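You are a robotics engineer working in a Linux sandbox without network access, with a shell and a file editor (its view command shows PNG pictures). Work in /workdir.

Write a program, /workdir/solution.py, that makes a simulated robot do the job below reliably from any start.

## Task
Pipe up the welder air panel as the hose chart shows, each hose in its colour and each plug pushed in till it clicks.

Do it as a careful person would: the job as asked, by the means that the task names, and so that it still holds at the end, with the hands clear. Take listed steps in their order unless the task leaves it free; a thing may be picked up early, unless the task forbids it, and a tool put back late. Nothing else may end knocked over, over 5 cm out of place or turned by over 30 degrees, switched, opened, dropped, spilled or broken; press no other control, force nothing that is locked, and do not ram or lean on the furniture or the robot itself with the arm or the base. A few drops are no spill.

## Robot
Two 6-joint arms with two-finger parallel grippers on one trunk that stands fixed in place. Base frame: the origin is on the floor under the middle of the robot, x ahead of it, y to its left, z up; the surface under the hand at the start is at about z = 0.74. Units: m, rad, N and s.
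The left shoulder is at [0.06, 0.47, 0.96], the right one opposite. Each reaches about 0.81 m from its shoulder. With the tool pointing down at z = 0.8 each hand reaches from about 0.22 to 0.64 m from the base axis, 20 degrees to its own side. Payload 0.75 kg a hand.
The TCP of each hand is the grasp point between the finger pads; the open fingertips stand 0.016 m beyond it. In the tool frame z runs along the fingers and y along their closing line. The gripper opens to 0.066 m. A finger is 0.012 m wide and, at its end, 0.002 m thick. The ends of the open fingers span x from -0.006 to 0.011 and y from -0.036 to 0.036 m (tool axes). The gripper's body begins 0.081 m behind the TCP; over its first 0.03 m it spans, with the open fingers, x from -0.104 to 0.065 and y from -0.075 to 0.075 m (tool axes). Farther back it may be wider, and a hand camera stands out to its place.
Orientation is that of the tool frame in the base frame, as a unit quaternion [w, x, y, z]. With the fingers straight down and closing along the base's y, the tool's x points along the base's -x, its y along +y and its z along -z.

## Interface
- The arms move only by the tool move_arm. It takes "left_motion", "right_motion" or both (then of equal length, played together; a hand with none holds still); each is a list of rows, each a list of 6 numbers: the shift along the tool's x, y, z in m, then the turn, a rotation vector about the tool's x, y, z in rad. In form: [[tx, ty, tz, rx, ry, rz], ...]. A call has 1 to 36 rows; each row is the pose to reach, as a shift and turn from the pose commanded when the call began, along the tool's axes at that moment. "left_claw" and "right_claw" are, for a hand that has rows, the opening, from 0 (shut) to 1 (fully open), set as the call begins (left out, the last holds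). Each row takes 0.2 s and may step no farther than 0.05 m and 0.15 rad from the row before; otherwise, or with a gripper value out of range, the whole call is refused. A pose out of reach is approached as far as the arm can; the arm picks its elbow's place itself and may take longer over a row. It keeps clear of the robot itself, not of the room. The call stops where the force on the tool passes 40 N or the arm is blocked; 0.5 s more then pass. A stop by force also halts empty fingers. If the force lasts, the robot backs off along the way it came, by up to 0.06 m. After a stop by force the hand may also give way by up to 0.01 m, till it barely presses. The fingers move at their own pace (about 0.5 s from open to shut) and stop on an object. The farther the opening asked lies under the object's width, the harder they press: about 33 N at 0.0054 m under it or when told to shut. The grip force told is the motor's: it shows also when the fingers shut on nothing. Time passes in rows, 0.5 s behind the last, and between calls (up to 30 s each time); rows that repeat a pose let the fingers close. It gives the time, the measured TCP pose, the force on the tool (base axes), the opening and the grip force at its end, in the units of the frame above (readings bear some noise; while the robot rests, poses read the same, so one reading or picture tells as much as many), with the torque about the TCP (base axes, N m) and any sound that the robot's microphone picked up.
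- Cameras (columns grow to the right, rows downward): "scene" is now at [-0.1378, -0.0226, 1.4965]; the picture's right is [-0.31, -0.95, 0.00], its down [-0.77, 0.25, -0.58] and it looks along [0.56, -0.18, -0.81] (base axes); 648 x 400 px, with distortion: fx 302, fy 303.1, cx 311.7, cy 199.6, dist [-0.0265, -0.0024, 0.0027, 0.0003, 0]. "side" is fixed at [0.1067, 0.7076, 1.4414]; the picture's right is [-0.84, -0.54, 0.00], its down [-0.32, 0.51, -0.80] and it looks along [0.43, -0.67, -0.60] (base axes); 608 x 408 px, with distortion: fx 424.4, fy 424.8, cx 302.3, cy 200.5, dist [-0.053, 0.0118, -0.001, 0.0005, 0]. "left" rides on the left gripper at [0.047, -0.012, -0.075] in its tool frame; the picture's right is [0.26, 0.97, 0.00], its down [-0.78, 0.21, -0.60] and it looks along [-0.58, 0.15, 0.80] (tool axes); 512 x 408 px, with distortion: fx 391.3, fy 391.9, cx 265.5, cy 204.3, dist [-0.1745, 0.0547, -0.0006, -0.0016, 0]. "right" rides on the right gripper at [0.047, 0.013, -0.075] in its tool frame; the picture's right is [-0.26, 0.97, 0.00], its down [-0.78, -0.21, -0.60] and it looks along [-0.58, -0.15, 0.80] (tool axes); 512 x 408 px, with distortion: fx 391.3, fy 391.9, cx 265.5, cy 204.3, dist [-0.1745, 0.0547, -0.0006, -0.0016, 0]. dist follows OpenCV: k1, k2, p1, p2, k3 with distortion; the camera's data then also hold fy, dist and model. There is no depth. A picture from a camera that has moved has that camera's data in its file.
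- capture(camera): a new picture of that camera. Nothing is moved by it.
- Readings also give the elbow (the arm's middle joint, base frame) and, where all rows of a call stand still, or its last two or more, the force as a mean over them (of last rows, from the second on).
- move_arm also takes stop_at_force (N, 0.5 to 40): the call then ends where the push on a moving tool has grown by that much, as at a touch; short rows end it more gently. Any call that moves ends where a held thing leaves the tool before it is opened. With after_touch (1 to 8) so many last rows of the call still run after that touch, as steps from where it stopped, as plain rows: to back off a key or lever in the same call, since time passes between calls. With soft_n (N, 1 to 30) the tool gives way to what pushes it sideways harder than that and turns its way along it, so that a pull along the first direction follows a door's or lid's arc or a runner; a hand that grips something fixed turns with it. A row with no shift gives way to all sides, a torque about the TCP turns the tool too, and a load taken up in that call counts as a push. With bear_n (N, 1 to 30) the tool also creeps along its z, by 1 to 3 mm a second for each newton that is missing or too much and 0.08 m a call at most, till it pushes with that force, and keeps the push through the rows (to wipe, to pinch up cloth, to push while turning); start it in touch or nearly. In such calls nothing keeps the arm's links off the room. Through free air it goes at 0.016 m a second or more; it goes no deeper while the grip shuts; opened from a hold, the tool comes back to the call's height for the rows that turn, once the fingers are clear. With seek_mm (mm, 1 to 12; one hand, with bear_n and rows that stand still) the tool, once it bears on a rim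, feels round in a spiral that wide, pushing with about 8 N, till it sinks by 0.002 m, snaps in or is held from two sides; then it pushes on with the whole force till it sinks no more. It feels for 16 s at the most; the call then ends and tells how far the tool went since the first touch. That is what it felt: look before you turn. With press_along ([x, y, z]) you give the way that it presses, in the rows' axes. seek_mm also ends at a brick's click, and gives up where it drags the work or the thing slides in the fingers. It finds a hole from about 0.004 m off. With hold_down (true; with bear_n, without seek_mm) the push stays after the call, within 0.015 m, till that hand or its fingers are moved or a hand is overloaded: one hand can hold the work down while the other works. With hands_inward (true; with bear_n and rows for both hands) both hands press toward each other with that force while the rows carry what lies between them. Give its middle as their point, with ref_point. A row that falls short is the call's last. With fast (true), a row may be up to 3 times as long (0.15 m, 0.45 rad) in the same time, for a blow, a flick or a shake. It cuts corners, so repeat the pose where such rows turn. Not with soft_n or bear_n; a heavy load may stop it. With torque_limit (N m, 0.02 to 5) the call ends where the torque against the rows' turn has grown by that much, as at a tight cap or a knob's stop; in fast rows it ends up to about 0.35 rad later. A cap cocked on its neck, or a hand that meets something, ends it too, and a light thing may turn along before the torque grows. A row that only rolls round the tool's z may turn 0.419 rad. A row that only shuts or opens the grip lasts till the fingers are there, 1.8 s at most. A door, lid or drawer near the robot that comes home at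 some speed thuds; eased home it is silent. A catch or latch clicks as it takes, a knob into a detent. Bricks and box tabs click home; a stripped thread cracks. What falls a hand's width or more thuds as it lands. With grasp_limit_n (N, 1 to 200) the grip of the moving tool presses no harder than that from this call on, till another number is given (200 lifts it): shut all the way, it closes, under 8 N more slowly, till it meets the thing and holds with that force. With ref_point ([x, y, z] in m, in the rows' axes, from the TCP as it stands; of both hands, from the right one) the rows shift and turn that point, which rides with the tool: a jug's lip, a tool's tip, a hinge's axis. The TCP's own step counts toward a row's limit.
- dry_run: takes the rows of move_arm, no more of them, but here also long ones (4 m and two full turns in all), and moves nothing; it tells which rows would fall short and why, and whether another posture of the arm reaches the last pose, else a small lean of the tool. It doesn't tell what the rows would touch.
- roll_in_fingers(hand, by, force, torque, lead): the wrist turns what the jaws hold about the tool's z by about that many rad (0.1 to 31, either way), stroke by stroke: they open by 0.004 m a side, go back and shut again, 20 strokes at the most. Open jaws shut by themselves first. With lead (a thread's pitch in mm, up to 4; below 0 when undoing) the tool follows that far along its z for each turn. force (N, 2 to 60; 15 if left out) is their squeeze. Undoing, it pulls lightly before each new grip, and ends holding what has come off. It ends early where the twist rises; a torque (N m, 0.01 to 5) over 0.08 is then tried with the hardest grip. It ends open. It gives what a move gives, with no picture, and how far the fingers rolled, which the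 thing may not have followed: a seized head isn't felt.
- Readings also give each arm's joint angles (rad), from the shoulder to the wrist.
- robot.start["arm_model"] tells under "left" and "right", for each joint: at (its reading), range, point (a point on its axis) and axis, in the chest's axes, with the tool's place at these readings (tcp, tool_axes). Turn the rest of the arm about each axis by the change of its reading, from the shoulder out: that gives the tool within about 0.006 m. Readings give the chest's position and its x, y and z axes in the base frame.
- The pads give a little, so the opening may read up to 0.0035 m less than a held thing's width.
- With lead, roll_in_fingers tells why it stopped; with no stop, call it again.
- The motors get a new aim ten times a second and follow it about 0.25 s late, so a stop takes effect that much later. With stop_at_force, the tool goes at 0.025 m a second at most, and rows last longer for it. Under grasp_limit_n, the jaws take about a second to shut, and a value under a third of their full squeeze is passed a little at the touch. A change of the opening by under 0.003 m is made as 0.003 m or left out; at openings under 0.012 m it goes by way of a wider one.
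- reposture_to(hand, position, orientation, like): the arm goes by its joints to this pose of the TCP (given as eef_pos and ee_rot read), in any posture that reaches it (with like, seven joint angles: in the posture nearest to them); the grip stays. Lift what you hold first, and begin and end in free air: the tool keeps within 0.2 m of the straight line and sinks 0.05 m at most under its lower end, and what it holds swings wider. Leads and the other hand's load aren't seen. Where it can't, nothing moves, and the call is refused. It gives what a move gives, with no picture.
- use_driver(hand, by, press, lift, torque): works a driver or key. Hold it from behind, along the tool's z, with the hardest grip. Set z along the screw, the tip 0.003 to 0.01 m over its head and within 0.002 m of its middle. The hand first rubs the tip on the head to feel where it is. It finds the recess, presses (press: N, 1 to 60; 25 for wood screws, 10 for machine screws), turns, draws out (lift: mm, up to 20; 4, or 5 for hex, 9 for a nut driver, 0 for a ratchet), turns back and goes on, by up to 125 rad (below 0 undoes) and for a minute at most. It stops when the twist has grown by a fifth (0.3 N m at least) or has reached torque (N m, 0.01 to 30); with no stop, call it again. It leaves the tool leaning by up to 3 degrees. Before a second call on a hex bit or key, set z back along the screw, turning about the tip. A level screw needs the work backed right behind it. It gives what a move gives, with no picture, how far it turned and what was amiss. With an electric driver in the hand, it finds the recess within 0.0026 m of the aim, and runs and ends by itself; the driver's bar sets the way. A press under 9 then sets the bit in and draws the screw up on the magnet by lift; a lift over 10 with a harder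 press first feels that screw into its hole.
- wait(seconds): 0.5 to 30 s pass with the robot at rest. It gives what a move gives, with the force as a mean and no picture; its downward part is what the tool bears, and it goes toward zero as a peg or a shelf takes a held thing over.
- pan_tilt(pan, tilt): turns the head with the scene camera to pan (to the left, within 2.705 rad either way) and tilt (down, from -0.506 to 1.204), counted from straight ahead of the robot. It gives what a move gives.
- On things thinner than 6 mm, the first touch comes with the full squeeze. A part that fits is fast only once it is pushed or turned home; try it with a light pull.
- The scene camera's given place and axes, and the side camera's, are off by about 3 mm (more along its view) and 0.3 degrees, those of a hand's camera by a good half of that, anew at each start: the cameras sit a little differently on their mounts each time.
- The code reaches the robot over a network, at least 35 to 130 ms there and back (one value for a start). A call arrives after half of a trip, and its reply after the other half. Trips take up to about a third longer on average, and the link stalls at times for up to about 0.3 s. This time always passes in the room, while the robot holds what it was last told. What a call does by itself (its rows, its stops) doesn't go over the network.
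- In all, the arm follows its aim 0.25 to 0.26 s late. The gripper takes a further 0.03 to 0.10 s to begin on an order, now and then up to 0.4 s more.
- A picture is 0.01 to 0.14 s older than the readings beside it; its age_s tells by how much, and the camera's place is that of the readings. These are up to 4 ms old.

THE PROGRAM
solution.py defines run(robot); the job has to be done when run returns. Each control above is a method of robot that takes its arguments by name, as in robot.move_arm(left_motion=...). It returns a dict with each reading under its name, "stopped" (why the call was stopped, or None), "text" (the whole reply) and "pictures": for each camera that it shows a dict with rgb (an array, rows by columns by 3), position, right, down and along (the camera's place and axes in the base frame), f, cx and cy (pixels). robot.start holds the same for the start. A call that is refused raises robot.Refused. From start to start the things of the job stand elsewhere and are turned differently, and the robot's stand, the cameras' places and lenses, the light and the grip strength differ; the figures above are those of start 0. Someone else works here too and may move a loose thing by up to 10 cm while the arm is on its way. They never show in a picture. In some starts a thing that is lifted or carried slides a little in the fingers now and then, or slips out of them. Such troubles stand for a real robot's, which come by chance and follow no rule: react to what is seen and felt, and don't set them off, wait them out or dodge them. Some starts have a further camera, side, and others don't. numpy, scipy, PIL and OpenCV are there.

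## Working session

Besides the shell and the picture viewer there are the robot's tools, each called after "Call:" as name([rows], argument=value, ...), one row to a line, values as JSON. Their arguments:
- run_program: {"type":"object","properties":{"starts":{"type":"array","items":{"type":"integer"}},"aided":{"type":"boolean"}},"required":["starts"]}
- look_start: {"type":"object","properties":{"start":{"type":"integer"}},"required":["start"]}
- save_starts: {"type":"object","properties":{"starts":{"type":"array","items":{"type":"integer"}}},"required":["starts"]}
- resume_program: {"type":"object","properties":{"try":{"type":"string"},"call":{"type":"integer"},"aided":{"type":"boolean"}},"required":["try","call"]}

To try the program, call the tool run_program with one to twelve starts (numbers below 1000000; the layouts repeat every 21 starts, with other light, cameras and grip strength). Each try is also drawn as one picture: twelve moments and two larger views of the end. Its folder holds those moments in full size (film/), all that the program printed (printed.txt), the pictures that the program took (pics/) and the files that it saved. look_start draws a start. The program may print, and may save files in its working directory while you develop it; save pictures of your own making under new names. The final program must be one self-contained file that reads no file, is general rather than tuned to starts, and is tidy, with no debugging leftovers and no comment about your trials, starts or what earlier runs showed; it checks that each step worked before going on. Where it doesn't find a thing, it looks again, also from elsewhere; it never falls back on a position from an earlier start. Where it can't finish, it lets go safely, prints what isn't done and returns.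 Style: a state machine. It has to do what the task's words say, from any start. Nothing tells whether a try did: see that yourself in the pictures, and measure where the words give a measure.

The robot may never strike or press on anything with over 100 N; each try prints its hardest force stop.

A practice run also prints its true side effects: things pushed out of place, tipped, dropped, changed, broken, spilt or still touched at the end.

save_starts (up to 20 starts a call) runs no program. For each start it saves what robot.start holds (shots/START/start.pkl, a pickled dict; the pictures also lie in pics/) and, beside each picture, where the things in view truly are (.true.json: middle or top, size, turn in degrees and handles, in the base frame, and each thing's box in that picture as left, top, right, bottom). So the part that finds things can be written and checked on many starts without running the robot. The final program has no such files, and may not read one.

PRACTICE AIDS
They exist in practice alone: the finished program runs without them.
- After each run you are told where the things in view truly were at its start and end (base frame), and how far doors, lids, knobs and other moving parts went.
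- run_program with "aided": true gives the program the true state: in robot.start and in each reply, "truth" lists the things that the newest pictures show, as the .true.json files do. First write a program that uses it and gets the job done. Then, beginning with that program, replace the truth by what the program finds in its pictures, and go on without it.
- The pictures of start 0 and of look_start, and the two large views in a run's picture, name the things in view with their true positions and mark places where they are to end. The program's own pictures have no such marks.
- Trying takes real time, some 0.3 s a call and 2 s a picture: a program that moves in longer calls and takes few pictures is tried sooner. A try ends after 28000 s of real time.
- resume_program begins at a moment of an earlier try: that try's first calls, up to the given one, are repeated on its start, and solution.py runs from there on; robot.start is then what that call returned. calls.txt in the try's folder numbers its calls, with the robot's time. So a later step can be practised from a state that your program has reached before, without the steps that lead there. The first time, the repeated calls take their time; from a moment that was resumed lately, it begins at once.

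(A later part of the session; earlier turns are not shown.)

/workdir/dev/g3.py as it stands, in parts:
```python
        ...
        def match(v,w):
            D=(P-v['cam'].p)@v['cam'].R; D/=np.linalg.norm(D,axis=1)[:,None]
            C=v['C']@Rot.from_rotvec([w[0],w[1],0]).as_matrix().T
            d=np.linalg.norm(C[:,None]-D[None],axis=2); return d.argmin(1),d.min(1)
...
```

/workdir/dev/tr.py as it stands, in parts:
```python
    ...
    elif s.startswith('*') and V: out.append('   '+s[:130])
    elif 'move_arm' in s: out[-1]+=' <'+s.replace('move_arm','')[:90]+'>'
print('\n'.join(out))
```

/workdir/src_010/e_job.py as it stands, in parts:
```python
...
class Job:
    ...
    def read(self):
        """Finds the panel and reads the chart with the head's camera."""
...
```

Call:
run_program(starts=[21,23,24,25,27,28,29,30])

```text
start 21: the program ran to its end; ended at 1104 s after 916 calls; force stops 24, the hardest at 65 N; side effects: none; picture: runs/010_start21/film.png
truly, at the start (base frame, m): blue air hose middle [0.273, 0.181, 0.744]; blue hose plug middle [0.351, 0.263, 0.748], turned -56.0 degrees; blue hose plug middle [0.378, 0.223, 0.748], turned -56.0 degrees; red air hose middle [0.315, 0.29, 0.744]; red hose plug middle [0.413, 0.341, 0.748], turned -70.0 degrees; red hose plug middle [0.43, 0.296, 0.748], turned -70.0 degrees; yellow air hose middle [0.285, 0.08, 0.744]; yellow hose plug middle [0.363, 0.162, 0.748], turned -56.0 degrees; yellow hose plug middle [0.39, 0.122, 0.748], turned -56.0 degrees; black air hose middle [0.383, -0.053, 0.744]; black hose plug middle [0.493, -0.024, 0.748], turned -87.0 degrees; black hose plug middle [0.495, -0.072, 0.748], turned -87.0 degrees; green air hose middle [0.356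, 0.123, 0.753]; green hose plug middle [0.462, 0.094, 0.748], turned -113.0 degrees; green hose plug middle [0.443, 0.051, 0.748], turned -113.0 degrees; yellow air hose middle [0.395, -0.258, 0.744]
truly, at the end (base frame, m): blue air hose middle [0.466, 0.285, 0.791]; blue hose plug middle [0.539, 0.351, 0.789], turned -90.0 degrees; blue hose plug middle [0.539, 0.213, 0.79], turned -90.0 degrees; red air hose middle [0.43, 0.291, 0.774]; red hose plug middle [0.539, 0.309, 0.79], turned -89.0 degrees; red hose plug middle [0.538, 0.255, 0.79], turned -90.0 degrees; yellow air hose middle [0.435, 0.096, 0.774]; yellow hose plug middle [0.539, 0.171, 0.79], turned -89.0 degrees; yellow hose plug middle [0.539, 0.021, 0.79], turned -91.0 degrees; black air hose middle [0.448, 0.053, 0.786]; black hose plug middle [0.539, 0.063, 0.79], turned -91.0 degrees; black hose plug middle [0.538, 0.116, 0.79], turned -88.0 degrees; green air hose middle [0.457, -0.043, 0.792]; green hose plug middle [0.539, -0.021, 0.79], turned -91.0 degrees; green hose plug middle [0.538, -0.117, 0.79], turned -91.0 degrees; yellow air hose middle [0.431, -0.12, 0.779]
NOT seated 15 setbacks 51 clock 1104 real 5267

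start 23: the program ran to its end; ended at 1123 s after 839 calls; force stops 6, the hardest at 40 N; side effects: none; picture: runs/010_start23/film.png
truly, at the start (base frame, m): blue air hose middle [0.383, 0.117, 0.744]; blue hose plug middle [0.49, 0.154, 0.748], turned -81.0 degrees; blue hose plug middle [0.497, 0.107, 0.748], turned -81.0 degrees; red air hose middle [0.369, 0.217, 0.744]; red hose plug middle [0.473, 0.261, 0.748], turned -79.0 degrees; red hose plug middle [0.482, 0.214, 0.748], turned -79.0 degrees; yellow air hose middle [0.317, 0.027, 0.744]; yellow hose plug middle [0.415, 0.084, 0.748], turned -72.0 degrees; yellow hose plug middle [0.429, 0.038, 0.748], turned -72.0 degrees; black air hose middle [0.293, -0.138, 0.746]; black hose plug middle [0.405, -0.128, 0.748], turned -95.0 degrees; black hose plug middle [0.401, -0.17, 0.748], turned -95.0 degrees; green air hose middle [0.401, -0.112, 0.744]; green hose plug middle [0.512, -0.089, 0.748], turned -90.0 degrees; green hose plug middle [0.511, -0.137, 0.748], turned -90.0 degrees; yellow air hose middle [0.316, -0.346, 0.744]
truly, at the end (base frame, m): blue air hose middle [0.45, 0.183, 0.796]; blue hose plug middle [0.539, 0.251, 0.79], turned -90.0 degrees; blue hose plug middle [0.538, 0.113, 0.79], turned -90.0 degrees; red air hose middle [0.429, 0.182, 0.773]; red hose plug middle [0.538, 0.209, 0.79], turned -90.0 degrees; red hose plug middle [0.539, 0.155, 0.79], turned -90.0 degrees; yellow air hose middle [0.434, -0.004, 0.772]; yellow hose plug middle [0.538, 0.071, 0.79], turned -89.0 degrees; yellow hose plug middle [0.537, -0.079, 0.79], turned -91.0 degrees; black air hose middle [0.426, -0.008, 0.778]; black hose plug middle [0.536, 0.017, 0.79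], turned -89.0 degrees; black hose plug middle [0.535, -0.037, 0.79], turned -90.0 degrees; green air hose middle [0.414, -0.199, 0.764]; green hose plug middle [0.492, -0.108, 0.748], turned -56.0 degrees; green hose plug middle [0.538, -0.217, 0.79], turned -90.0 degrees; yellow air hose middle [0.458, -0.265, 0.789]
NOT seated 13 setbacks 21 clock 1123 real 4462

start 24: the program ran to its end; ended at 1107 s after 861 calls; force stops 37, the hardest at 109 N; side effects: none; picture: runs/010_start24/film.png
truly, at the start (base frame, m): blue air hose middle [0.35, 0.272, 0.744]; blue hose plug middle [0.462, 0.258, 0.748], turned -109.0 degrees; blue hose plug middle [0.447, 0.213, 0.748], turned -109.0 degrees; red air hose middle [0.386, 0.437, 0.744]; red hose plug middle [0.496, 0.411, 0.748], turned -116.0 degrees; red hose plug middle [0.476, 0.368, 0.748], turned -116.0 degrees; yellow air hose middle [0.304, 0.116, 0.744]; yellow hose plug middle [0.41, 0.156, 0.748], turned -82.0 degrees; yellow hose plug middle [0.416, 0.109, 0.748], turned -82.0 degrees; black air hose middle [0.361, -0.022, 0.747]; black hose plug middle [0.473, -0.021, 0.748], turned -104.0 degrees; black hose plug middle [0.461, -0.068, 0.748], turned -104.0 degrees; green air hose middle [0.38, 0.101, 0.747]; green hose plug middle [0.49, 0.11, 0.748], turned -95.0 degrees; green hose plug middle [0.486, 0.062, 0.748], turned -95.0 degrees; yellow air hose middle [0.3, -0.203, 0.744]
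truly, at the end (base frame, m): blue air hose middle [0.436, 0.279, 0.77]; blue hose plug middle [0.537, 0.213, 0.791], turned 89.0 degrees; blue hose plug middle [0.538, 0.351, 0.79], turned 91.0 degrees; red air hose middle [0.452, 0.245, 0.77]; red hose plug middle [0.539, 0.308, 0.79], turned -88.0 degrees; red hose plug middle [0.538, 0.255, 0.79], turned -91.0 degrees; yellow air hose middle [0.438, 0.102, 0.767]; yellow hose plug middle [0.539, 0.171, 0.79], turned -90.0 degrees; yellow hose plug middle [0.538, 0.021, 0.79], turned -90.0 degrees; black air hose middle [0.472, 0.03, 0.775]; black hose plug middle [0.538, 0.117, 0.79], turned -90.0 degrees; black hose plug middle [0.537, 0.063, 0.79], turned -91.0 degrees; green air hose middle [0.453, -0.066, 0.758]; green hose plug middle [0.538, -0.022, 0.79], turned -88.0 degrees; green hose plug middle [0.534, 0.003, 0.748], turned -32.0 degrees; yellow air hose middle [0.431, -0.118, 0.773]
NOT seated 13 setbacks 40 clock 1106 real 5779

start 25: the program ran to its end; ended at 720 s after 586 calls; force stops 70, the hardest at 73 N; side effects: air hose blue is still touched; picture: runs/010_start25/film.png
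truly, at the start (base frame, m): blue air hose middle [0.329, 0.33, 0.744]; blue hose plug middle [0.435, 0.371, 0.748], turned -81.0 degrees; blue hose plug middle [0.443, 0.323, 0.748], turned -81.0 degrees; red air hose middle [0.343, 0.455, 0.744]; red hose plug middle [0.453, 0.482, 0.748], turned -88.0 degrees; red hose plug middle [0.455, 0.434, 0.748], turned -88.0 degrees; yellow air hose middle [0.288, 0.261, 0.744]; yellow hose plug middle [0.402, 0.265, 0.748], turned -101.0 degrees; yellow hose plug middle [0.392, 0.218, 0.748], turned -100.0 degrees; black air hose middle [0.309, 0.066, 0.744]; black hose plug middle [0.419, 0.092, 0.748], turned -89.0 degrees; black hose plug middle [0.42, 0.044, 0.748], turned -89.0 degrees; green air hose middle [0.394, 0.183, 0.745]; green hose plug middle [0.473, 0.263, 0.748], turned -91.0 degrees; green hose plug middle [0.47, 0.214, 0.748], turned -93.0 degrees; yellow air hose middle [0.305, -0.153, 0.744]
truly, at the end (base frame, m): blue air hose middle [0.496, 0.351, 0.853]; blue hose plug middle [0.536, 0.45, 0.791], turned -88.0 degrees; blue hose plug middle [0.539, 0.314, 0.791], turned -93.0 degrees; red air hose middle [0.437, 0.368, 0.756]; red hose plug middle [0.527, 0.304, 0.748], turned -132.0 degrees; red hose plug middle [0.539, 0.355, 0.789], turned -90.0 degrees; yellow air hose middle [0.438, 0.193, 0.766]; yellow hose plug middle [0.539, 0.271, 0.789], turned -90.0 degrees; yellow hose plug middle [0.539, 0.121, 0.79], turned -91.0 degrees; black air hose middle [0.314, 0.044, 0.744]; black hose plug middle [0.426, 0.034, 0.748], turned -106.0 degrees; black hose plug middle [0.42, 0.014, 0.748], turned -94.0 degrees; green air hose middle [0.451, -0.011, 0.799]; green hose plug middle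 [0.539, 0.079, 0.79], turned -91.0 degrees; green hose plug middle [0.539, -0.017, 0.79], turned -91.0 degrees; yellow air hose middle [0.466, -0.066, 0.798]
NOT seated 13 setbacks 32 clock 720 real 3556

start 27: the program ran to its end; ended at 1108 s after 889 calls; force stops 7, the hardest at 43 N; side effects: none; picture: runs/010_start27/film.png
truly, at the start (base frame, m): blue air hose middle [0.324, 0.179, 0.744]; blue hose plug middle [0.436, 0.201, 0.748], turned -91.0 degrees; blue hose plug middle [0.435, 0.153, 0.748], turned -91.0 degrees; red air hose middle [0.284, 0.332, 0.744]; red hose plug middle [0.396, 0.32, 0.748], turned -108.0 degrees; red hose plug middle [0.381, 0.275, 0.748], turned -108.0 degrees; yellow air hose middle [0.397, 0.081, 0.744]; yellow hose plug middle [0.508, 0.104, 0.748], turned -91.0 degrees; yellow hose plug middle [0.507, 0.056, 0.748], turned -91.0 degrees; black air hose middle [0.388, -0.097, 0.744]; black hose plug middle [0.501, -0.082, 0.748], turned -95.0 degrees; black hose plug middle [0.497, -0.13, 0.748], turned -95.0 degrees; green air hose middle [0.302, 0.002, 0.744]; green hose plug middle [0.415, 0.002, 0.748], turned -102.0 degrees; green hose plug middle [0.405, -0.045, 0.748], turned -102.0 degrees; yellow air hose middle [0.307, -0.292, 0.747]
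truly, at the end (base frame, m): blue air hose middle [0.432, 0.231, 0.773]; blue hose plug middle [0.537, 0.301, 0.79], turned -89.0 degrees; blue hose plug middle [0.538, 0.163, 0.79], turned -91.0 degrees; red air hose middle [0.431, 0.239, 0.792]; red hose plug middle [0.538, 0.259, 0.79], turned -90.0 degrees; red hose plug middle [0.539, 0.205, 0.79], turned -90.0 degrees; yellow air hose middle [0.435, 0.045, 0.774]; yellow hose plug middle [0.539, 0.12, 0.79], turned -89.0 degrees; yellow hose plug middle [0.539, -0.029, 0.79], turned -91.0 degrees; black air hose middle [0.433, 0.028, 0.779]; black hose plug middle [0.538, 0.067, 0.79], turned -90.0 degrees; black hose plug middle [0.539, 0.013, 0.79], turned -90.0 degrees; green air hose middle [0.429, -0.122, 0.778]; green hose plug middle [0.538, -0.071, 0.79], turned -91.0 degrees; green hose plug middle [0.538, -0.167, 0.79], turned -89.0 degrees; yellow air hose middle [0.47, -0.222, 0.786]
ALL seated 16 setbacks 68 clock 1108 real 4611

start 28: the program ran to its end; ended at 1116 s after 849 calls; force stops 10, the hardest at 69 N; side effects: none; picture: runs/010_start28/film.png
truly, at the start (base frame, m): blue air hose middle [0.273, 0.274, 0.744]; blue hose plug middle [0.373, 0.327, 0.748], turned -74.0 degrees; blue hose plug middle [0.386, 0.281, 0.748], turned -74.0 degrees; red air hose middle [0.383, 0.425, 0.744]; red hose plug middle [0.493, 0.401, 0.748], turned -114.0 degrees; red hose plug middle [0.474, 0.357, 0.748], turned -114.0 degrees; yellow air hose middle [0.401, 0.172, 0.744]; yellow hose plug middle [0.512, 0.197, 0.748], turned -90.0 degrees; yellow hose plug middle [0.512, 0.149, 0.748], turned -90.0 degrees; black air hose middle [0.363, -0.006, 0.744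]; black hose plug middle [0.474, 0.016, 0.748], turned -91.0 degrees; black hose plug middle [0.473, -0.032, 0.748], turned -91.0 degrees; green air hose middle [0.315, 0.095, 0.744]; green hose plug middle [0.423, 0.128, 0.748], turned -85.0 degrees; green hose plug middle [0.427, 0.08, 0.748], turned -85.0 degrees; yellow air hose middle [0.333, -0.206, 0.744]
truly, at the end (base frame, m): blue air hose middle [0.438, 0.323, 0.77]; blue hose plug middle [0.539, 0.401, 0.79], turned -89.0 degrees; blue hose plug middle [0.538, 0.262, 0.79], turned -88.0 degrees; red air hose middle [0.39, 0.31, 0.745]; red hose plug middle [0.497, 0.345, 0.748], turned -85.0 degrees; red hose plug middle [0.503, 0.282, 0.75], turned -91.0 degrees; yellow air hose middle [0.435, 0.147, 0.773]; yellow hose plug middle [0.539, 0.221, 0.79], turned -90.0 degrees; yellow hose plug middle [0.538, 0.071, 0.79], turned -91.0 degrees; black air hose middle [0.373, 0.026, 0.744]; black hose plug middle [0.442, 0.122, 0.748], turned -49.0 degrees; black hose plug middle [0.485, 0.057, 0.748], turned -60.0 degrees; green air hose middle [0.434, -0.012, 0.786]; green hose plug middle [0.534, -0.066, 0.79], turned -91.0 degrees; green hose plug middle [0.537, 0.028, 0.79], turned -89.0 degrees; yellow air hose middle [0.335, -0.205, 0.744]
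NOT seated 10 setbacks 29 clock 1116 real 4044

start 29: the program ran to its end; ended at 1111 s after 877 calls; force stops 3, the hardest at 40 N; side effects: none; picture: runs/010_start29/film.png
truly, at the start (base frame, m): blue air hose middle [0.382, 0.161, 0.744]; blue hose plug middle [0.496, 0.162, 0.748], turned -102.0 degrees; blue hose plug middle [0.486, 0.115, 0.748], turned -102.0 degrees; red air hose middle [0.363, 0.281, 0.744]; red hose plug middle [0.467, 0.327, 0.748], turned -78.0 degrees; red hose plug middle [0.477, 0.28, 0.748], turned -78.0 degrees; yellow air hose middle [0.278, 0.004, 0.747]; yellow hose plug middle [0.382, 0.051, 0.749], turned -77.0 degrees; yellow hose plug middle [0.39, 0.004, 0.748], turned -79.0 degrees; black air hose middle [0.383, -0.116, 0.744]; black hose plug middle [0.496, -0.127, 0.748], turned -108.0 degrees; black hose plug middle [0.481, -0.172, 0.748], turned -108.0 degrees; green air hose middle [0.383, 0.006, 0.744]; green hose plug middle [0.497, 0.007, 0.748], turned -103.0 degrees; green hose plug middle [0.487, -0.04, 0.748], turned -102.0 degrees; yellow air hose middle [0.272, -0.395, 0.744]
truly, at the end (base frame, m): blue air hose middle [0.434, 0.184, 0.767]; blue hose plug middle [0.538, 0.251, 0.79], turned -90.0 degrees; blue hose plug middle [0.539, 0.113, 0.79], turned -91.0 degrees; red air hose middle [0.43, 0.176, 0.77]; red hose plug middle [0.539, 0.209, 0.79], turned -90.0 degrees; red hose plug middle [0.538, 0.155, 0.79], turned -90.0 degrees; yellow air hose middle [0.433, -0.004, 0.778]; yellow hose plug middle [0.537, 0.07, 0.79], turned -89.0 degrees; yellow hose plug middle [0.539, -0.079, 0.79], turned -91.0 degrees; black air hose middle [0.428, -0.018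, 0.768]; black hose plug middle [0.534, -0.008, 0.75], turned -90.0 degrees; black hose plug middle [0.539, -0.037, 0.79], turned -91.0 degrees; green air hose middle [0.444, -0.129, 0.782]; green hose plug middle [0.539, -0.121, 0.79], turned -90.0 degrees; green hose plug middle [0.539, -0.217, 0.79], turned -91.0 degrees; yellow air hose middle [0.431, -0.216, 0.778]
NOT seated 9 setbacks 40 clock 1111 real 4413

start 30: the program ran to its end; ended at 1119 s after 865 calls; force stops 8, the hardest at 63 N; side effects: none; picture: runs/010_start30/film.png
truly, at the start (base frame, m): blue air hose middle [0.311, 0.125, 0.744]; blue hose plug middle [0.422, 0.153, 0.748], turned -88.0 degrees; blue hose plug middle [0.423, 0.105, 0.748], turned -88.0 degrees; red air hose middle [0.274, 0.29, 0.744]; red hose plug middle [0.387, 0.278, 0.748], turned -108.0 degrees; red hose plug middle [0.372, 0.233, 0.748], turned -108.0 degrees; yellow air hose middle [0.365, 0.009, 0.748]; yellow hose plug middle [0.461, 0.061, 0.748], turned -71.0 degrees; yellow hose plug middle [0.471, 0.043, 0.748], turned -66.0 degrees; black air hose middle [0.329, -0.082, 0.744]; black hose plug middle [0.436, -0.128, 0.748], turned -125.0 degrees; black hose plug middle [0.398, -0.169, 0.748], turned -127.0 degrees; green air hose middle [0.338, 0.021, 0.753]; green hose plug middle [0.437, -0.02, 0.75], turned 77.0 degrees; green hose plug middle [0.426, -0.043, 0.749], turned 46.0 degrees; yellow air hose middle [0.38, -0.383, 0.744]
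truly, at the end (base frame, m): blue air hose middle [0.433, 0.182, 0.772]; blue hose plug middle [0.538, 0.251, 0.79], turned -90.0 degrees; blue hose plug middle [0.538, 0.113, 0.79], turned -91.0 degrees; red air hose middle [0.429, 0.182, 0.775]; red hose plug middle [0.538, 0.209, 0.79], turned -91.0 degrees; red hose plug middle [0.538, 0.155, 0.79], turned -90.0 degrees; yellow air hose middle [0.44, -0.002, 0.771]; yellow hose plug middle [0.539, 0.071, 0.79], turned -90.0 degrees; yellow hose plug middle [0.539, -0.079, 0.79], turned -90.0 degrees; black air hose middle [0.441, -0.005, 0.76]; black hose plug middle [0.529, -0.071, 0.748], turned -134.0 degrees; black hose plug middle [0.538, -0.037, 0.79], turned -90.0 degrees; green air hose middle [0.472, -0.111, 0.784]; green hose plug middle [0.539, -0.121, 0.789], turned -97.0 degrees; green hose plug middle [0.537, -0.216, 0.79], turned 88.0 degrees; yellow air hose middle [0.459, -0.26, 0.772]
NOT seated 14 setbacks 27 clock 1118 real 5233
```

```bash
cd /workdir && cp -r src src_010 && python dev/tr.py 010_start29 | cut -c1-190
```

```text
blue3 t=26 #20 l b1 0.55 r0.00 k0.0 o27 c0.2 at [-64 215 7]/-12/0 s0.87 land [-33 265 8]/2/0 s0.00 over 0 g14.7 {-0.6,-0.4>16.3 f29/13 snap}
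blue0 t=54 #44 l b1 0.75 r0.00 k0.0 o27 c1.2 at [-24 279 8]/10/0 s0.84 g14.5 {0.2,0.5>15.6 f29/14 snap}
red2 t=84 #68 l b1 0.55 r0.00 k0.0 o27 c3.3 at [-71 381 6]/11/1 s0.91 land [-30 300 8]/-0/0 s0.00 over 75 g14.7 {-0.8,-0.4>15.4 f29/16 snap}
red1 t=116 #96 l b1 0.65 r0.00 k0.0 o27 c3.4 at [-33 337 8]/21/1 s0.86 g14.5 {0.8,-0.4>16.7 f48/12} [1 red none] [1 red none] [1 red none] [1 red none] [1 red none] [1 red none] [1 red none]
red1 t=169 #142 l b1 0.55 r0.24 k0.0 o27 c0.3 at [-16 308 49]/-0/1 s0.88 g14.5 {?,?>17.0 f29/4 snap}
green10 t=194 #157 r b1 0.55 r0.00 k0.0 o27 c0.4 at [-63 59 7]/-11/0 s0.87 land [-30 3 8]/25/0 s0.00 over 0 g14.5 {0.0,0.5>16.9 f38/14 snap}
green8 t=224 #182 r b1 0.65 r-0.06 k-0.2 o32 c2.1 at [-48 68 8]/36/-2 s0.90 g14.5 {-1.2,-0.8>16.1 f29/15 snap}
blue13 t=253 #205 r b1 0.65 r-0.06 k0.0 o27 c2.5 at [-90 -294 8]/-15/-0 s0.86 land [-30 -340 8]/-14/0 s0.00 over 0 g14.5 {0.3,-0.6>14.9 f29/15 snap}
blue14 t=284 #230 r b1 0.65 r0.00 k0.0 o27 c3.0 at [-68 -397 8]/-42/-0 s0.84 g14.3 {0.3,-0.0>17.4 f29/13 snap}
red12 t=314 #253 r b1 0.65 r-0.06 k0.0 o27 c1.5 at [-92 -210 8]/-9/0 s0.88 land [-30 -162 8]/1/0 s0.00 over 0 g14.3 {-0.4,0.1>15.8 f22/11 snap}
red15 t=345 #281 r b-1 0.85 r0.00 k0.2 o32 c8.5 at [-23 -248 8]/-37/-0 s0.83 g17.9
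 !t=345 #281 grasp, red #16: the fingers closed to 17.9 mm g24.6
red15 t=368 #299 r b-1 0.75 r0.12 k0.2 o32 c9.3 at [-23 -266 8]/-40/-0 s0.81 g14.3
 !t=372 #304 carry, red #16: the plug sits badly in the fingers
 SET_DOWN red15 t=375 #304 g23.0
red15 t=391 #312 r b1 0.10 r0.00 k0.0 o27 c2.7 at [-64 -330 42]/-53/-2 s0.77 leash 39 g1.2
 !t=391 #312 grasp, red #16: the fingers closed to 1.2 mm
red15 t=413 #324 r b-1 0.65 r0.48 k0.0 o27 c5.2 at [-75 -331 49]/-61/6 s0.75 g14.5 {-0.3,0.2>15.6 f22/16 snap}
yellow4 t=460 #358 l b1 0.55 r-0.12 k0.0 o27 c1.5 at [-158 125 7]/36/1 s0.92 land [-30 51 8]/-26/0 s0.00 over 0 g14.5 {0.1,-0.2>14.5 f48/15 STOP} [4 yellow none] [4 yellow -1.4 s0.82]
yellow7 t=512 #400 r b1 0.55 r0.00 k0.0 o27 c0.5 at [-174 -73 11]/-90/-8 s0.84 g14.5 {0.4,0.0>16.5 f29/14 snap}
black5 t=554 #436 r b1 0.65 r0.00 k0.0 o27 c4.9 at [-49 -28 7]/-17/1 s0.62 land [-30 72 8]/-1/0 s0.00 over 75 g14.7 <#442   stopped in row 11 (right hand): the force on the tool passed its l
 !t=561 #436 carry, black #6: the move was stopped: stopped in row 11 (right hand): the force on the tool passed its lim
 SET_DOWN black5 t=563 #442 g26.9 g30.6
 !t=563 #436 recover, black #6: the hand did not arrive
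black6 t=582 #456 r b1 0.55 r-0.06 k0.0 o27 c1.7 at [-55 60 7]/7/-2 s0.65 land [-30 88 8]/-7/0 s0.00 over 0 g14.5
 !t=587 #462 carry, black #7: the plug sits badly in the fingers
 SET_DOWN black6 t=590 #462
black6 t=604 #471 r b1 0.55 r0.00 k0.0 o27 c0.3 at [-75 61 7]/-2/0 s0.68 land [-30 88 8]/-7/0 s0.00 over 0 g14.5 {-0.7,-0.6>18.0 f38/15 snap STOP}
 !t=630 #517 find, black #6: the plug was not found
 !t=660 #541 find, black #6: the plug was not found
 !t=691 #565 find, black #6: the plug was not found
 !t=722 #589 find, black #6: the plug was not found
 !t=752 #613 find, black #6: the plug was not found
 !t=783 #637 find, black #6: the plug was not found
 !t=815 #661 find, black #6: the plug was not found
 !t=846 #685 find, black #6: the plug was not found
 !t=876 #709 find, black #6: the plug was not found
 !t=907 #733 find, black #6: the plug was not found
 !t=936 #757 find, black #6: the plug was not found
yellow9 t=974 #762 r b1 0.55 r0.12 k0.2 o32 c3.7 at [-201 -201 8]/37/1 s0.92 land [-30 -158 8]/-18/0 s0.00 over 25 g15.0 {-0.3,-0.7>15.7 f22/14 snap}
yellow11 t=1006 #787 r b1 0.55 r0.00 k0.0 o27 c0.4 at [-140 -207 7]/-71/-1 s0.88 g14.5 {0.8,0.2>16.1 f29/12 snap}
 INSPECT  t=1032 #810 [15 red -1.0 s0.81] [12 red none] [13 blue none] [14 blue -0.3 s0.82] [9 yellow none] [11 yellow none] [8 green none] [10 green none] [4 yellow none] [7 yellow none] [6
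 INSPECT  t=1067 #840 [15 red -1.0 s0.82] [12 red none] [13 blue none] [14 blue -0.1 s0.80] [9 yellow none] [11 yellow none] [8 green none] [10 green none] [4 yellow none] [7 yellow none] [6
 INSPECT  t=1097 #866 [15 red -1.2 s0.84] [12 red none] [13 blue none] [14 blue -0.4 s0.81] [9 yellow none] [11 yellow none] [8 green none] [10 green none] [4 yellow none] [7 yellow none] [6
```

```bash
cd /workdir && for s in 21 23 24 25 27 28 29 30; do grep -E '^[a-z_]+, ' runs/010_start$s/trace.txt | sed -E 's/, [a-z]+ plug for port [0-9]+//; s/[0-9.]+ mm//; s/: stopped in row.*//' ; done | sort | uniq -c | sort -rn
```

```text
     46 find: the plug was not found
     35 recover: the move was stopped
     23 grasp: something is in the way of the fingers
     22 find: the move was stopped
     19 find: the hand did not arrive
     11 grasp: the fingers closed to 
     10 carry: the move was stopped
      9 approach: the plug cannot be taken where it lies
      7 carry: the plug sits badly in the fingers
      5 recover: the hand did not arrive
      1 set_down: the move was stopped
      1 grasp: the pose is out of reach
      1 finish: the move was stopped
      1 carry: the hand did not arrive
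      1 approach: the plug is not where it was
      1 align: the plug sits badly in the fingers
      1 align: the move was stopped
```

```bash
cd /workdir && python - <<'P'
s=open('dev/tr.py').read()
s=s.replace("print('\\n'.join(out))","""res=[]
for l in out:
    l=re.sub(r' land (\\[.*?\\])/(\\S+?)/\\S+ s0.00 over (\\d+)',r' >\\1o\\3',l); l=re.sub(r'<#(\\d+)\\s+stopped in row (\\d+).*?(\\d+ N|>|$)>?',r'<#\\1 stop r\\2>',l)
    l=re.sub(r'( \\[\\d+ \\w+ none\\])+',' [none]',l); l=re.sub(r': stopped in row.*','',l); l=re.sub(r', \\w+ #\\d+:',':',l); l=l.replace(' r0.00','').replace(' k0.0','').replace(' o27','').replace(' b1','').replace(' snap','!')
    key=re.sub(r'[\\d.]+','',l)
    if res and key==res[-1][0] and not re.match(r'\\w',l): res[-1][2]+=1
    else: res.append([key,l[:200],1])
print('\\n'.join(l+(' x%d'%n if n>1 else '') for _,l,n in res))""")
s=s.replace("[:90]+'>'","[:150]+'>'")
open('dev/tr.py','w').write(s)
P
for s in 21 24; do echo == $s; python dev/tr.py 010_start$s; done; grep -n "10[0-9] N" runs/010_start24/trace.txt | head -3 | cut -c1-200
```

```text
== 21

blue13 t=30 #21 r 0.55 c0.5 at [-117 -347 7]/-14/0 s0.88 >[-32 -326 8]o50 g14.7 {-1.5,0.3>15.4 f38/17!}
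blue14 t=60 #48 r 0.55 c0.4 at [-111 -390 7]/-53/-0 s0.86 g14.7 {0.9,-0.5>15.8 f29/15!}
red12 t=89 #73 r 0.55 c0.0 at [-124 -187 7]/-12/0 s0.89 >[-30 -139 8]o0 g14.7 {-0.3,-1.1>17.4 f48/15! STOP}
red15 t=120 #100 r 0.65 r-0.12 c2.1 at [-23 -150 7]/13/1 s0.89 g15.0 {0.2,0.9>14.7 f22/13!}
blue3 t=149 #123 l 0.55 c0.3 at [-169 226 6]/35/2 s0.91 >[-30 263 8]o0 g14.7 {1.4,0.3>17.2 f38/17!}
blue0 t=182 #151 l 0.65 c1.4 at [-50 330 6]/32/1 s0.88 g15.0 {-1.2,-0.5>17.4 f38/13!}
red2 t=215 #179 l 0.55 c0.3 at [-118 307 6]/25/2 s0.91 >[-30 300 8]o75 g14.7 {-1.0,0.2>16.7 f38/16!}
red1 t=246 #205 l 0.75 r-0.06 c5.7 at [-23 362 7]/27/3 s0.81 g15.0 {0.3,-0.8>19.1 f48/21} [none] [1 red -4.2 s0.81] [none]
red1 t=281 #235 l 0.55 r0.24 c1.2 at [-16 309 50]/2/0 s0.81 g14.7 <#242   heard:!> {?,?>16.7 f22/6}
green10 t=304 #251 r 0.65 r0.12 k0.2 o32 c6.8 at [-106 47 7]/-19/0 s0.89 >[-30 -47 8]o50 g15.0 {-0.1,0.8>18.5 f48/16 STOP! STOP}
green8 t=336 #278 r 0.75 r-0.06 k-0.2 o32 c2.9 at [-28 6 8]/31/1 s0.86 g14.4 {0.2,-1.8>-0.9 f6/18} {-0.4,-0.7>14.8 f29/17!}
yellow4 t=378 #316 l 0.55 c0.0 at [-184 165 7]/35/1 s0.91 >[-30 129 8]o0
 !t=378 #316 grasp: something is in the way of the fingers
yellow7 t=391 #323 l 0.65 c0.5 at [-158 131 7]/39/1 s0.88 >[-30 91 8]o50
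 !t=391 #323 grasp: something is in the way of the fingers
yellow4 t=403 #330 l 0.65 r-0.06 c0.4 at [-181 163 7]/34/1 s0.87 >[-30 127 8]o0
 !t=403 #330 grasp: something is in the way of the fingers g33.0
yellow7 t=414 #337 l 0.65 r0.06 c0.8 at [-157 128 7]/38/1 s0.89 >[-30 91 8]o50
 !t=414 #337 grasp: something is in the way of the fingers
yellow4 t=425 #344 l 0.10 c0.4 at [-175 160 6]/32/2 s0.94 leash 29 >[-30 126 8]o0 g4.2
 SET_DOWN yellow4 t=428 #347 <#349 stop r1> (the readings are from after the stop); the commanded pose is now >
yellow7 t=439 #355 l 0.35 c0.9 at [-80 120 7]/11/1 s0.93 leash 29 >[-30 91 8]o50 g4.5
 SET_DOWN yellow7 t=444 #359
yellow7 t=454 #366 l 0.55 c0.8 at [-100 54 7]/-3/0 s0.90 >[-30 122 8]o0 g14.4 {0.5,0.5>18.2 f29/19! STOP}
yellow4 t=482 #392 l 0.75 r-0.06 c1.3 at [-34 101 8]/22/1 s0.86 g14.4 {0.1,-1.1>16.4 f29/15!}
black5 t=511 #418 l 0.65 r-0.06 k-0.2 o32 c5.5 at [-54 -33 8]/0/1 s0.77 >[-30 72 8]o75 g14.7 <#422 stop r10> (the readings are from after the stop); the commanded pose is now>
 !t=516 #418 carry: the move was stopped
 SET_DOWN black5 t=518 #422 <#423 stop r6> (the readings are from after the stop); the commanded pose is now >
black5 t=552 #449 l 0.45 c3.8 at [-102 -10 6]/-37/1 s0.72 >[-30 72 8]o75 g14.4 <#454 stop r8> (the readings are from after the stop); the commanded pose is now >
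 !t=558 #449 carry: the move was stopped
 SET_DOWN black5 t=560 #454 <#455 stop r5> (the readings are from after the stop); the commanded pose is now > g25.0 <#458 stop r3> (the readings are from after the stop); the commanded pose is now > 
 !t=560 #449 recover: the move was stopped
 !t=571 #449 find: the hand did not arrive
black6 t=581 #470 l 0.55 r0.06 c0.4 at [-76 52 7]/-16/0 s0.81 >[-30 117 8]o0 g14.7 {-0.2,-1.0>18.3 f48/18 STOP!}
black5 t=624 #510 l 0.65 r0.06 c4.4 at [-60 -70 7]/-40/-0 s0.70 g14.4 {-0.1,0.0>17.6 f48/13!}
yellow9 t=659 #537 r 0.65 r-0.06 c3.7 at [-43 -234 8]/-0/0 s0.89 >[-30 -158 8]o25 <#538 stop r5> (the readings are from after the stop); the commanded pose is now>
 !t=659 #537 grasp: something is in the way of the fingers
yellow9 t=671 #545 r 0.65 c3.9 at [-44 -232 8]/1/-0 s0.86 >[-30 -158 8]o25 g14.7 <#551 stop r12> (the readings are from after the stop); the commanded pose is no>
 !t=677 #545 carry: the move was stopped
 SET_DOWN yellow9 t=680 #551 <#552 stop r9> (the readings are from after the stop); the commanded pose is now>
yellow9 t=699 #568 r 0.35 c2.0 at [-78 -222 8]/-39/-1 s0.86 leash 59 >[-30 -158 8]o25 g4.8
 SET_DOWN yellow9 t=703 #570
yellow11 t=713 #577 r 0.55 c3.3 at [-83 -218 7]/-9/0 s0.89 >[-30 -143 8]o0 g14.7 {-0.6,-0.3>17.7 f38/21!} g24.3
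yellow9 t=746 #607 r 0.75 c4.2 at [-27 -124 11]/4/-15 s0.86 g15.0 {2.4,-0.2>19.4 f48/20 STOP STOP STOP STOP} [none]
 !t=770 #652 find: the plug was not found [none] [9 yellow -5.8 s0.72] [none]
yellow9 t=827 #677 r 0.65 c0.2 at [-18 -65 50]/2/-2 s0.72 g14.4 {?,?>16.9 f48/5 STOP!}
 INSPECT  t=845 #691 [15 red -1.4 s0.79] [none] [9 yellow -0.5 s0.83] [none] [7 yellow -0.1 s0.79] [none] [6 black 0.4 s0.70] [1 red -0.1 s0.80] [2 red -0.8 s0.81] [0 blue -0.7 s0.84] [3 blue 0.1 s0.7
 INSPECT  t=873 #716 [15 red -1.1 s0.77] [none] [9 yellow -0.1 s0.83] [none] [10 green -0.2 s0.84] [7 yellow 0.4 s0.80] [none] [5 black 0.8 s0.76] [6 black 1.0 s0.71] [1 red 0.1 s0.79] [2 red -0.7 s0.
 INSPECT  t=895 #736 [15 red -1.2 s0.76] [none] [9 yellow -0.4 s0.84] [none] [7 yellow 0.8 s0.77] [none] [5 black 1.2 s0.77] [6 black 1.2 s0.69] [1 red -0.1 s0.79] [2 red -0.9 s0.79] [0 blue -0.6 s0.7
 INSPECT  t=929 #766 [15 red -1.2 s0.82] [none] [14 blue -1.1 s0.82] [9 yellow -0.4 s0.83] [none] [7 yellow 0.4 s0.79] [none] [5 black 0.7 s0.75] [6 black 0.9 s0.67] [1 red 0.0 s0.76] [2 red -0.8 s0.8
 INSPECT  t=962 #796 [15 red -1.4 s0.84] [none] [9 yellow -0.3 s0.83] [none] [7 yellow 0.5 s0.74] [4 yellow 0.2 s0.70] [5 black 1.0 s0.77] [6 black 1.0 s0.71] [1 red 0.5 s0.80] [2 red -0.4 s0.82] [0 b
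 INSPECT  t=991 #821 [15 red -1.2 s0.83] [12 red -0.2 s0.85] [none] [14 blue -1.0 s0.80] [9 yellow -0.3 s0.82] [none] [7 yellow 0.4 s0.76] [none] [5 black 0.8 s0.73] [6 black 1.1 s0.70] [1 red 0.1 s0.
yellow11 t=1016 #842 r 0.45 c0.6 at [-14 -171 50]/1/0 s0.86 g14.4 <#847 stop r5>
 !t=1021 #842 align: the move was stopped
yellow11 t=1032 #856 r 0.55 c0.0 at [-15 -170 50]/1/1 s0.83 g14.7 {?,?>15.7 f48/5} [11 yellow -0.6 s0.83] [none] [8 green -1.6 s0.81]
 INSPECT  t=1060 #879 [15 red -1.4 s0.81] [none] [9 yellow -0.5 s0.83] [11 yellow -0.6 s0.76] [none] [7 yellow 0.5 s0.76] [none] [5 black 0.8 s0.74] [6 black 1.0 s0.71] [1 red 0.2 s0.78] [2 red -0.5 s
green8 t=1086 #902 r 0.75 r0.24 c1.5 at [-15 -21 50]/1/-0 s0.84 g14.4 {?,?>15.3 f48/14 STOP STOP STOP}
== 24

black5 t=26 #19 l 0.65 c0.2 at [-76 -20 7]/-13/1 s0.74 >[-31 22 8]o25 g14.4 {0.6,-0.1>16.9 f29/15!}
black6 t=59 #47 l 0.55 c0.1 at [-108 -18 9]/-53/-9 s0.83 g14.4 {-0.1,0.4>19.5 f48/17! STOP}
yellow9 t=99 #78 r 0.65 c0.2 at [-137 -211 8]/-16/0 s0.87 >[-30 -133 8]o50 g14.6 {1.7,0.3>16.1 f29/14!}
yellow11 t=132 #106 r 0.55 c0.1 at [-157 -203 8]/-77/-0 s0.91 g14.4 {0.2,0.3>17.1 f38/15!}
blue3 t=168 #132 l 0.65 r0.06 k0.2 o32 c2.0 at [-102 214 7]/-18/1 s0.90 >[-30 259 8]o0 g14.4 {-0.6,-0.3>16.4 f38/12!}
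blue0 t=203 #163 l 0.65 r0.12 k0.2 o32 c8.0 at [-26 209 8]/-26/-2 s0.78 g14.6
 !t=206 #167 carry: the plug sits badly in the fingers
 SET_DOWN blue0 t=209 #167 <#179 stop r8> (the readings are from after the stop); the commanded pose is now >
 !t=216 #178 find: the move was stopped
 !t=226 #178 recover: the move was stopped
 !t=229 #191 find: the move was stopped
 !t=240 #191 recover: the move was stopped
 !t=244 #204 find: the move was stopped
 !t=256 #204 recover: the move was stopped
 !t=259 #225 find: the move was stopped
 !t=281 #225 recover: the move was stopped
 !t=285 #238 find: the move was stopped
 !t=295 #238 recover: the move was stopped
 !t=299 #259 find: the move was stopped
blue0 t=330 #267 l 0.45 c1.0 at [-162 385 8]/39/-15 s0.89 g0.0
 !t=330 #267 grasp: the fingers closed to 0.0 mm
blue0 t=347 #278 l 0.10 c1.3 at [-236 458 11]/139/16 s0.87 leash 29 g4.8
 SET_DOWN blue0 t=351 #281
blue0 t=364 #288 l 0.45 r-0.06 c3.8 at [-136 405 10]/13/-18 s0.92 g14.4 {-0.5,-0.3>17.1 f38/14!}
blue13 t=396 #315 r 0.55 r-0.06 c0.6 at [-100 -329 8]/-11/1 s0.86 >[-30 -350 8]o25 g14.4 {-0.1,0.7>16.1 f29/14!}
blue14 t=426 #341 r 0.55 c0.4 at [-94 -382 8]/-50/0 s0.86 g14.6 {0.6,-0.4>15.3 f48/15 STOP} [none] [14 blue -1.6 s0.86] <#387   right hand out of reach, approached as far as the arm can: row 4 (row 4:
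 !t=456 #386 find: the hand did not arrive
red12 t=489 #394 r 0.55 o21 c4.8 at [-169 21 7]/28/1 s0.92 >[-30 -283 8]o50 g14.6 {1.3,0.3>14.9 f29/14!}
red15 t=539 #436 r 0.55 r0.06 c1.2 at [-268 -62 7]/115/1 s0.90 g14.9 {0.2,-0.7>14.9 f22/16!}
green10 t=569 #459 r 0.75 r0.12 k0.4 o37 c11.7 at [-62 62 7]/-5/0 s0.72 >[-30 -22 8]o25 g14.4 <#464 stop r11> (the readings are from after the stop); the commanded pose is no>
 !t=574 #459 carry: the move was stopped
 SET_DOWN green10 t=577 #464 <#465 stop r5> (the readings are from after the stop); the commanded pose is now> g25.4 <#468 stop r3> (the readings are from after the stop); the commanded pose is now>
green10 t=603 #486 r 0.35 c2.2 at [-94 41 7]/20/3 s0.94 leash 39 >[-30 -22 8]o25 g4.8
 SET_DOWN green10 t=609 #491 <#492 stop r8> (the readings are from after the stop); the commanded pose is now> <#495 stop r4> (the readings are from after the stop); the commanded pose is now>
 !t=609 #486 set_down: the move was stopped
 !t=615 #486 recover: the move was stopped
 !t=619 #486 find: the hand did not arrive <#503 stop r3> (the readings are from after the stop); the commanded pose is now>
 !t=622 #486 recover: the move was stopped
green10 t=647 #520 l 0.35 k-0.4 c6.0 at [-72 115 7]/51/0 s0.88 leash 29 >[-30 -22 8]o25
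 !t=647 #520 grasp: something is in the way of the fingers
green10 t=664 #531 r 0.75 r-0.06 c9.6 at [-74 126 8]/55/0 s0.75 >[-30 3 8]o0
 !t=664 #531 grasp: the pose is out of reach
green10 t=684 #540 r 0.85 r0.06 k-0.2 o32 c13.5 at [-74 126 7]/56/1 s0.81 >[-30 3 8]o0 g14.6 <#546 stop r7> (the readings are from after the stop); the commanded pose is now>
 !t=691 #540 carry: the move was stopped
 SET_DOWN green10 t=692 #546 <#547 stop r7> (the readings are from after the stop); the commanded pose is now> <#550 stop r3> (the readings are from after the stop); the commanded pose is now> g27.1 <
 !t=692 #540 recover: the move was stopped
 !t=703 #540 find: the move was stopped
red1 t=721 #563 l 0.65 r-0.06 c1.5 at [-38 401 7]/-32/1 s0.85 >[-30 264 8]o75 <#564 stop r5> (the readings are from after the stop); the commanded pose is now >
 !t=721 #563 grasp: something is in the way of the fingers
red1 t=734 #571 l 0.55 r-0.12 c1.6 at [-39 402 7]/-31/-0 s0.86 >[-30 264 8]o75 g14.6 {0.3,0.0>16.9 f29/15!}
red2 t=768 #601 l 0.45 c1.1 at [-96 401 7]/75/-7 s0.92 g14.4 {-0.3,0.2>16.9 f48/11! STOP}
green8 t=803 #631 l 0.65 r-0.06 c6.0 at [-63 119 6]/46/2 s0.89 >[-30 -107 8]o0 g14.9 <#637 stop r14> (the readings are from after the stop); the commanded pose is now>
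 !t=810 #631 carry: the move was stopped
 SET_DOWN green8 t=813 #637 g24.5
yellow4 t=825 #645 l 0.55 c0.0 at [-142 169 7]/12/1 s0.93 >[-30 82 8]o0 g14.4 {-0.5,-0.5>16.6 f29/14!}
yellow7 t=852 #669 l 0.45 c6.0 at [-91 61 7]/-40/1 s0.91 g14.4 {1.4,-0.3>15.5 f38/21 STOP STOP!}
green8 t=886 #699 l 0.65 r-0.06 c5.9 at [-78 116 6]/10/1 s0.88 >[-30 -107 8]o0 g14.6 {0.5,0.6>16.8 f48/18 STOP STOP!}
green10 t=925 #730 r 0.85 r-0.12 k-0.2 o26 c9.8 at [-22 27 8]/43/1 s0.82 <#731 stop r5> (the readings are from after the stop); the commanded pose is now>
 !t=925 #730 grasp: something is in the way of the fingers
green10 t=938 #740 r 0.60 c6.0 at [-18 23 8]/49/2 s0.63 leash 49 g2.9
 SET_DOWN green10 t=949 #745
green10 t=962 #754 r 0.35 c5.8 at [-21 6 7]/49/0 s0.89 leash 69 g0.0
 !t=962 #754 grasp: the fingers closed to 0.0 mm
green10 t=975 #764 r 0.60 c6.0 at [-17 8 8]/55/0 s0.90 leash 49 g0.0
 !t=975 #764 grasp: the fingers closed to 0.0 mm
 INSPECT  t=982 #768 [none] [15 red -1.1 s0.85] [13 blue 0.2 s0.83] [none] [11 yellow -0.0 s0.75] [none] [4 yellow 0.2 s0.77] [none] [1 red -0.8 s0.80] [2 red -1.2 s0.81] [none] [0 blue -1.2 s0.84] [n
blue3 t=1025 #803 l 0.65 c0.4 at [-299 184 6]/-109/2 s0.86 <#804 stop r5> (the readings are from after the stop); the commanded pose is now >
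 !t=1025 #803 grasp: something is in the way of the fingers [none]
blue3 t=1042 #811 l 0.35 c0.9 at [-299 184 7]/-109/2 s0.89 leash 29 g4.6
 SET_DOWN blue3 t=1045 #813 [none]
blue3 t=1060 #820 l 0.65 r-0.12 c1.5 at [-179 164 7]/-65/1 s0.84 g14.6 {-0.0,-0.5>16.1 f48/14 STOP} [none] [3 blue -0.4 s0.84] [none] [14 blue -1.4 s0.83] [none]
962:    #555 move_arm  right hand out of reach, approached as far as the arm can: row 6 (row 6: joint 2 at its end (1 is at the shoulder); short by 0.008 m and 0.035 rad) | stopped in row 7 (right han
964:find, red plug for port 3: the move was stopped: stopped in row 7 (right hand): the force on the tool passed its limit at 109 N (the readings are from after the stop); the commanded pose is now th
```

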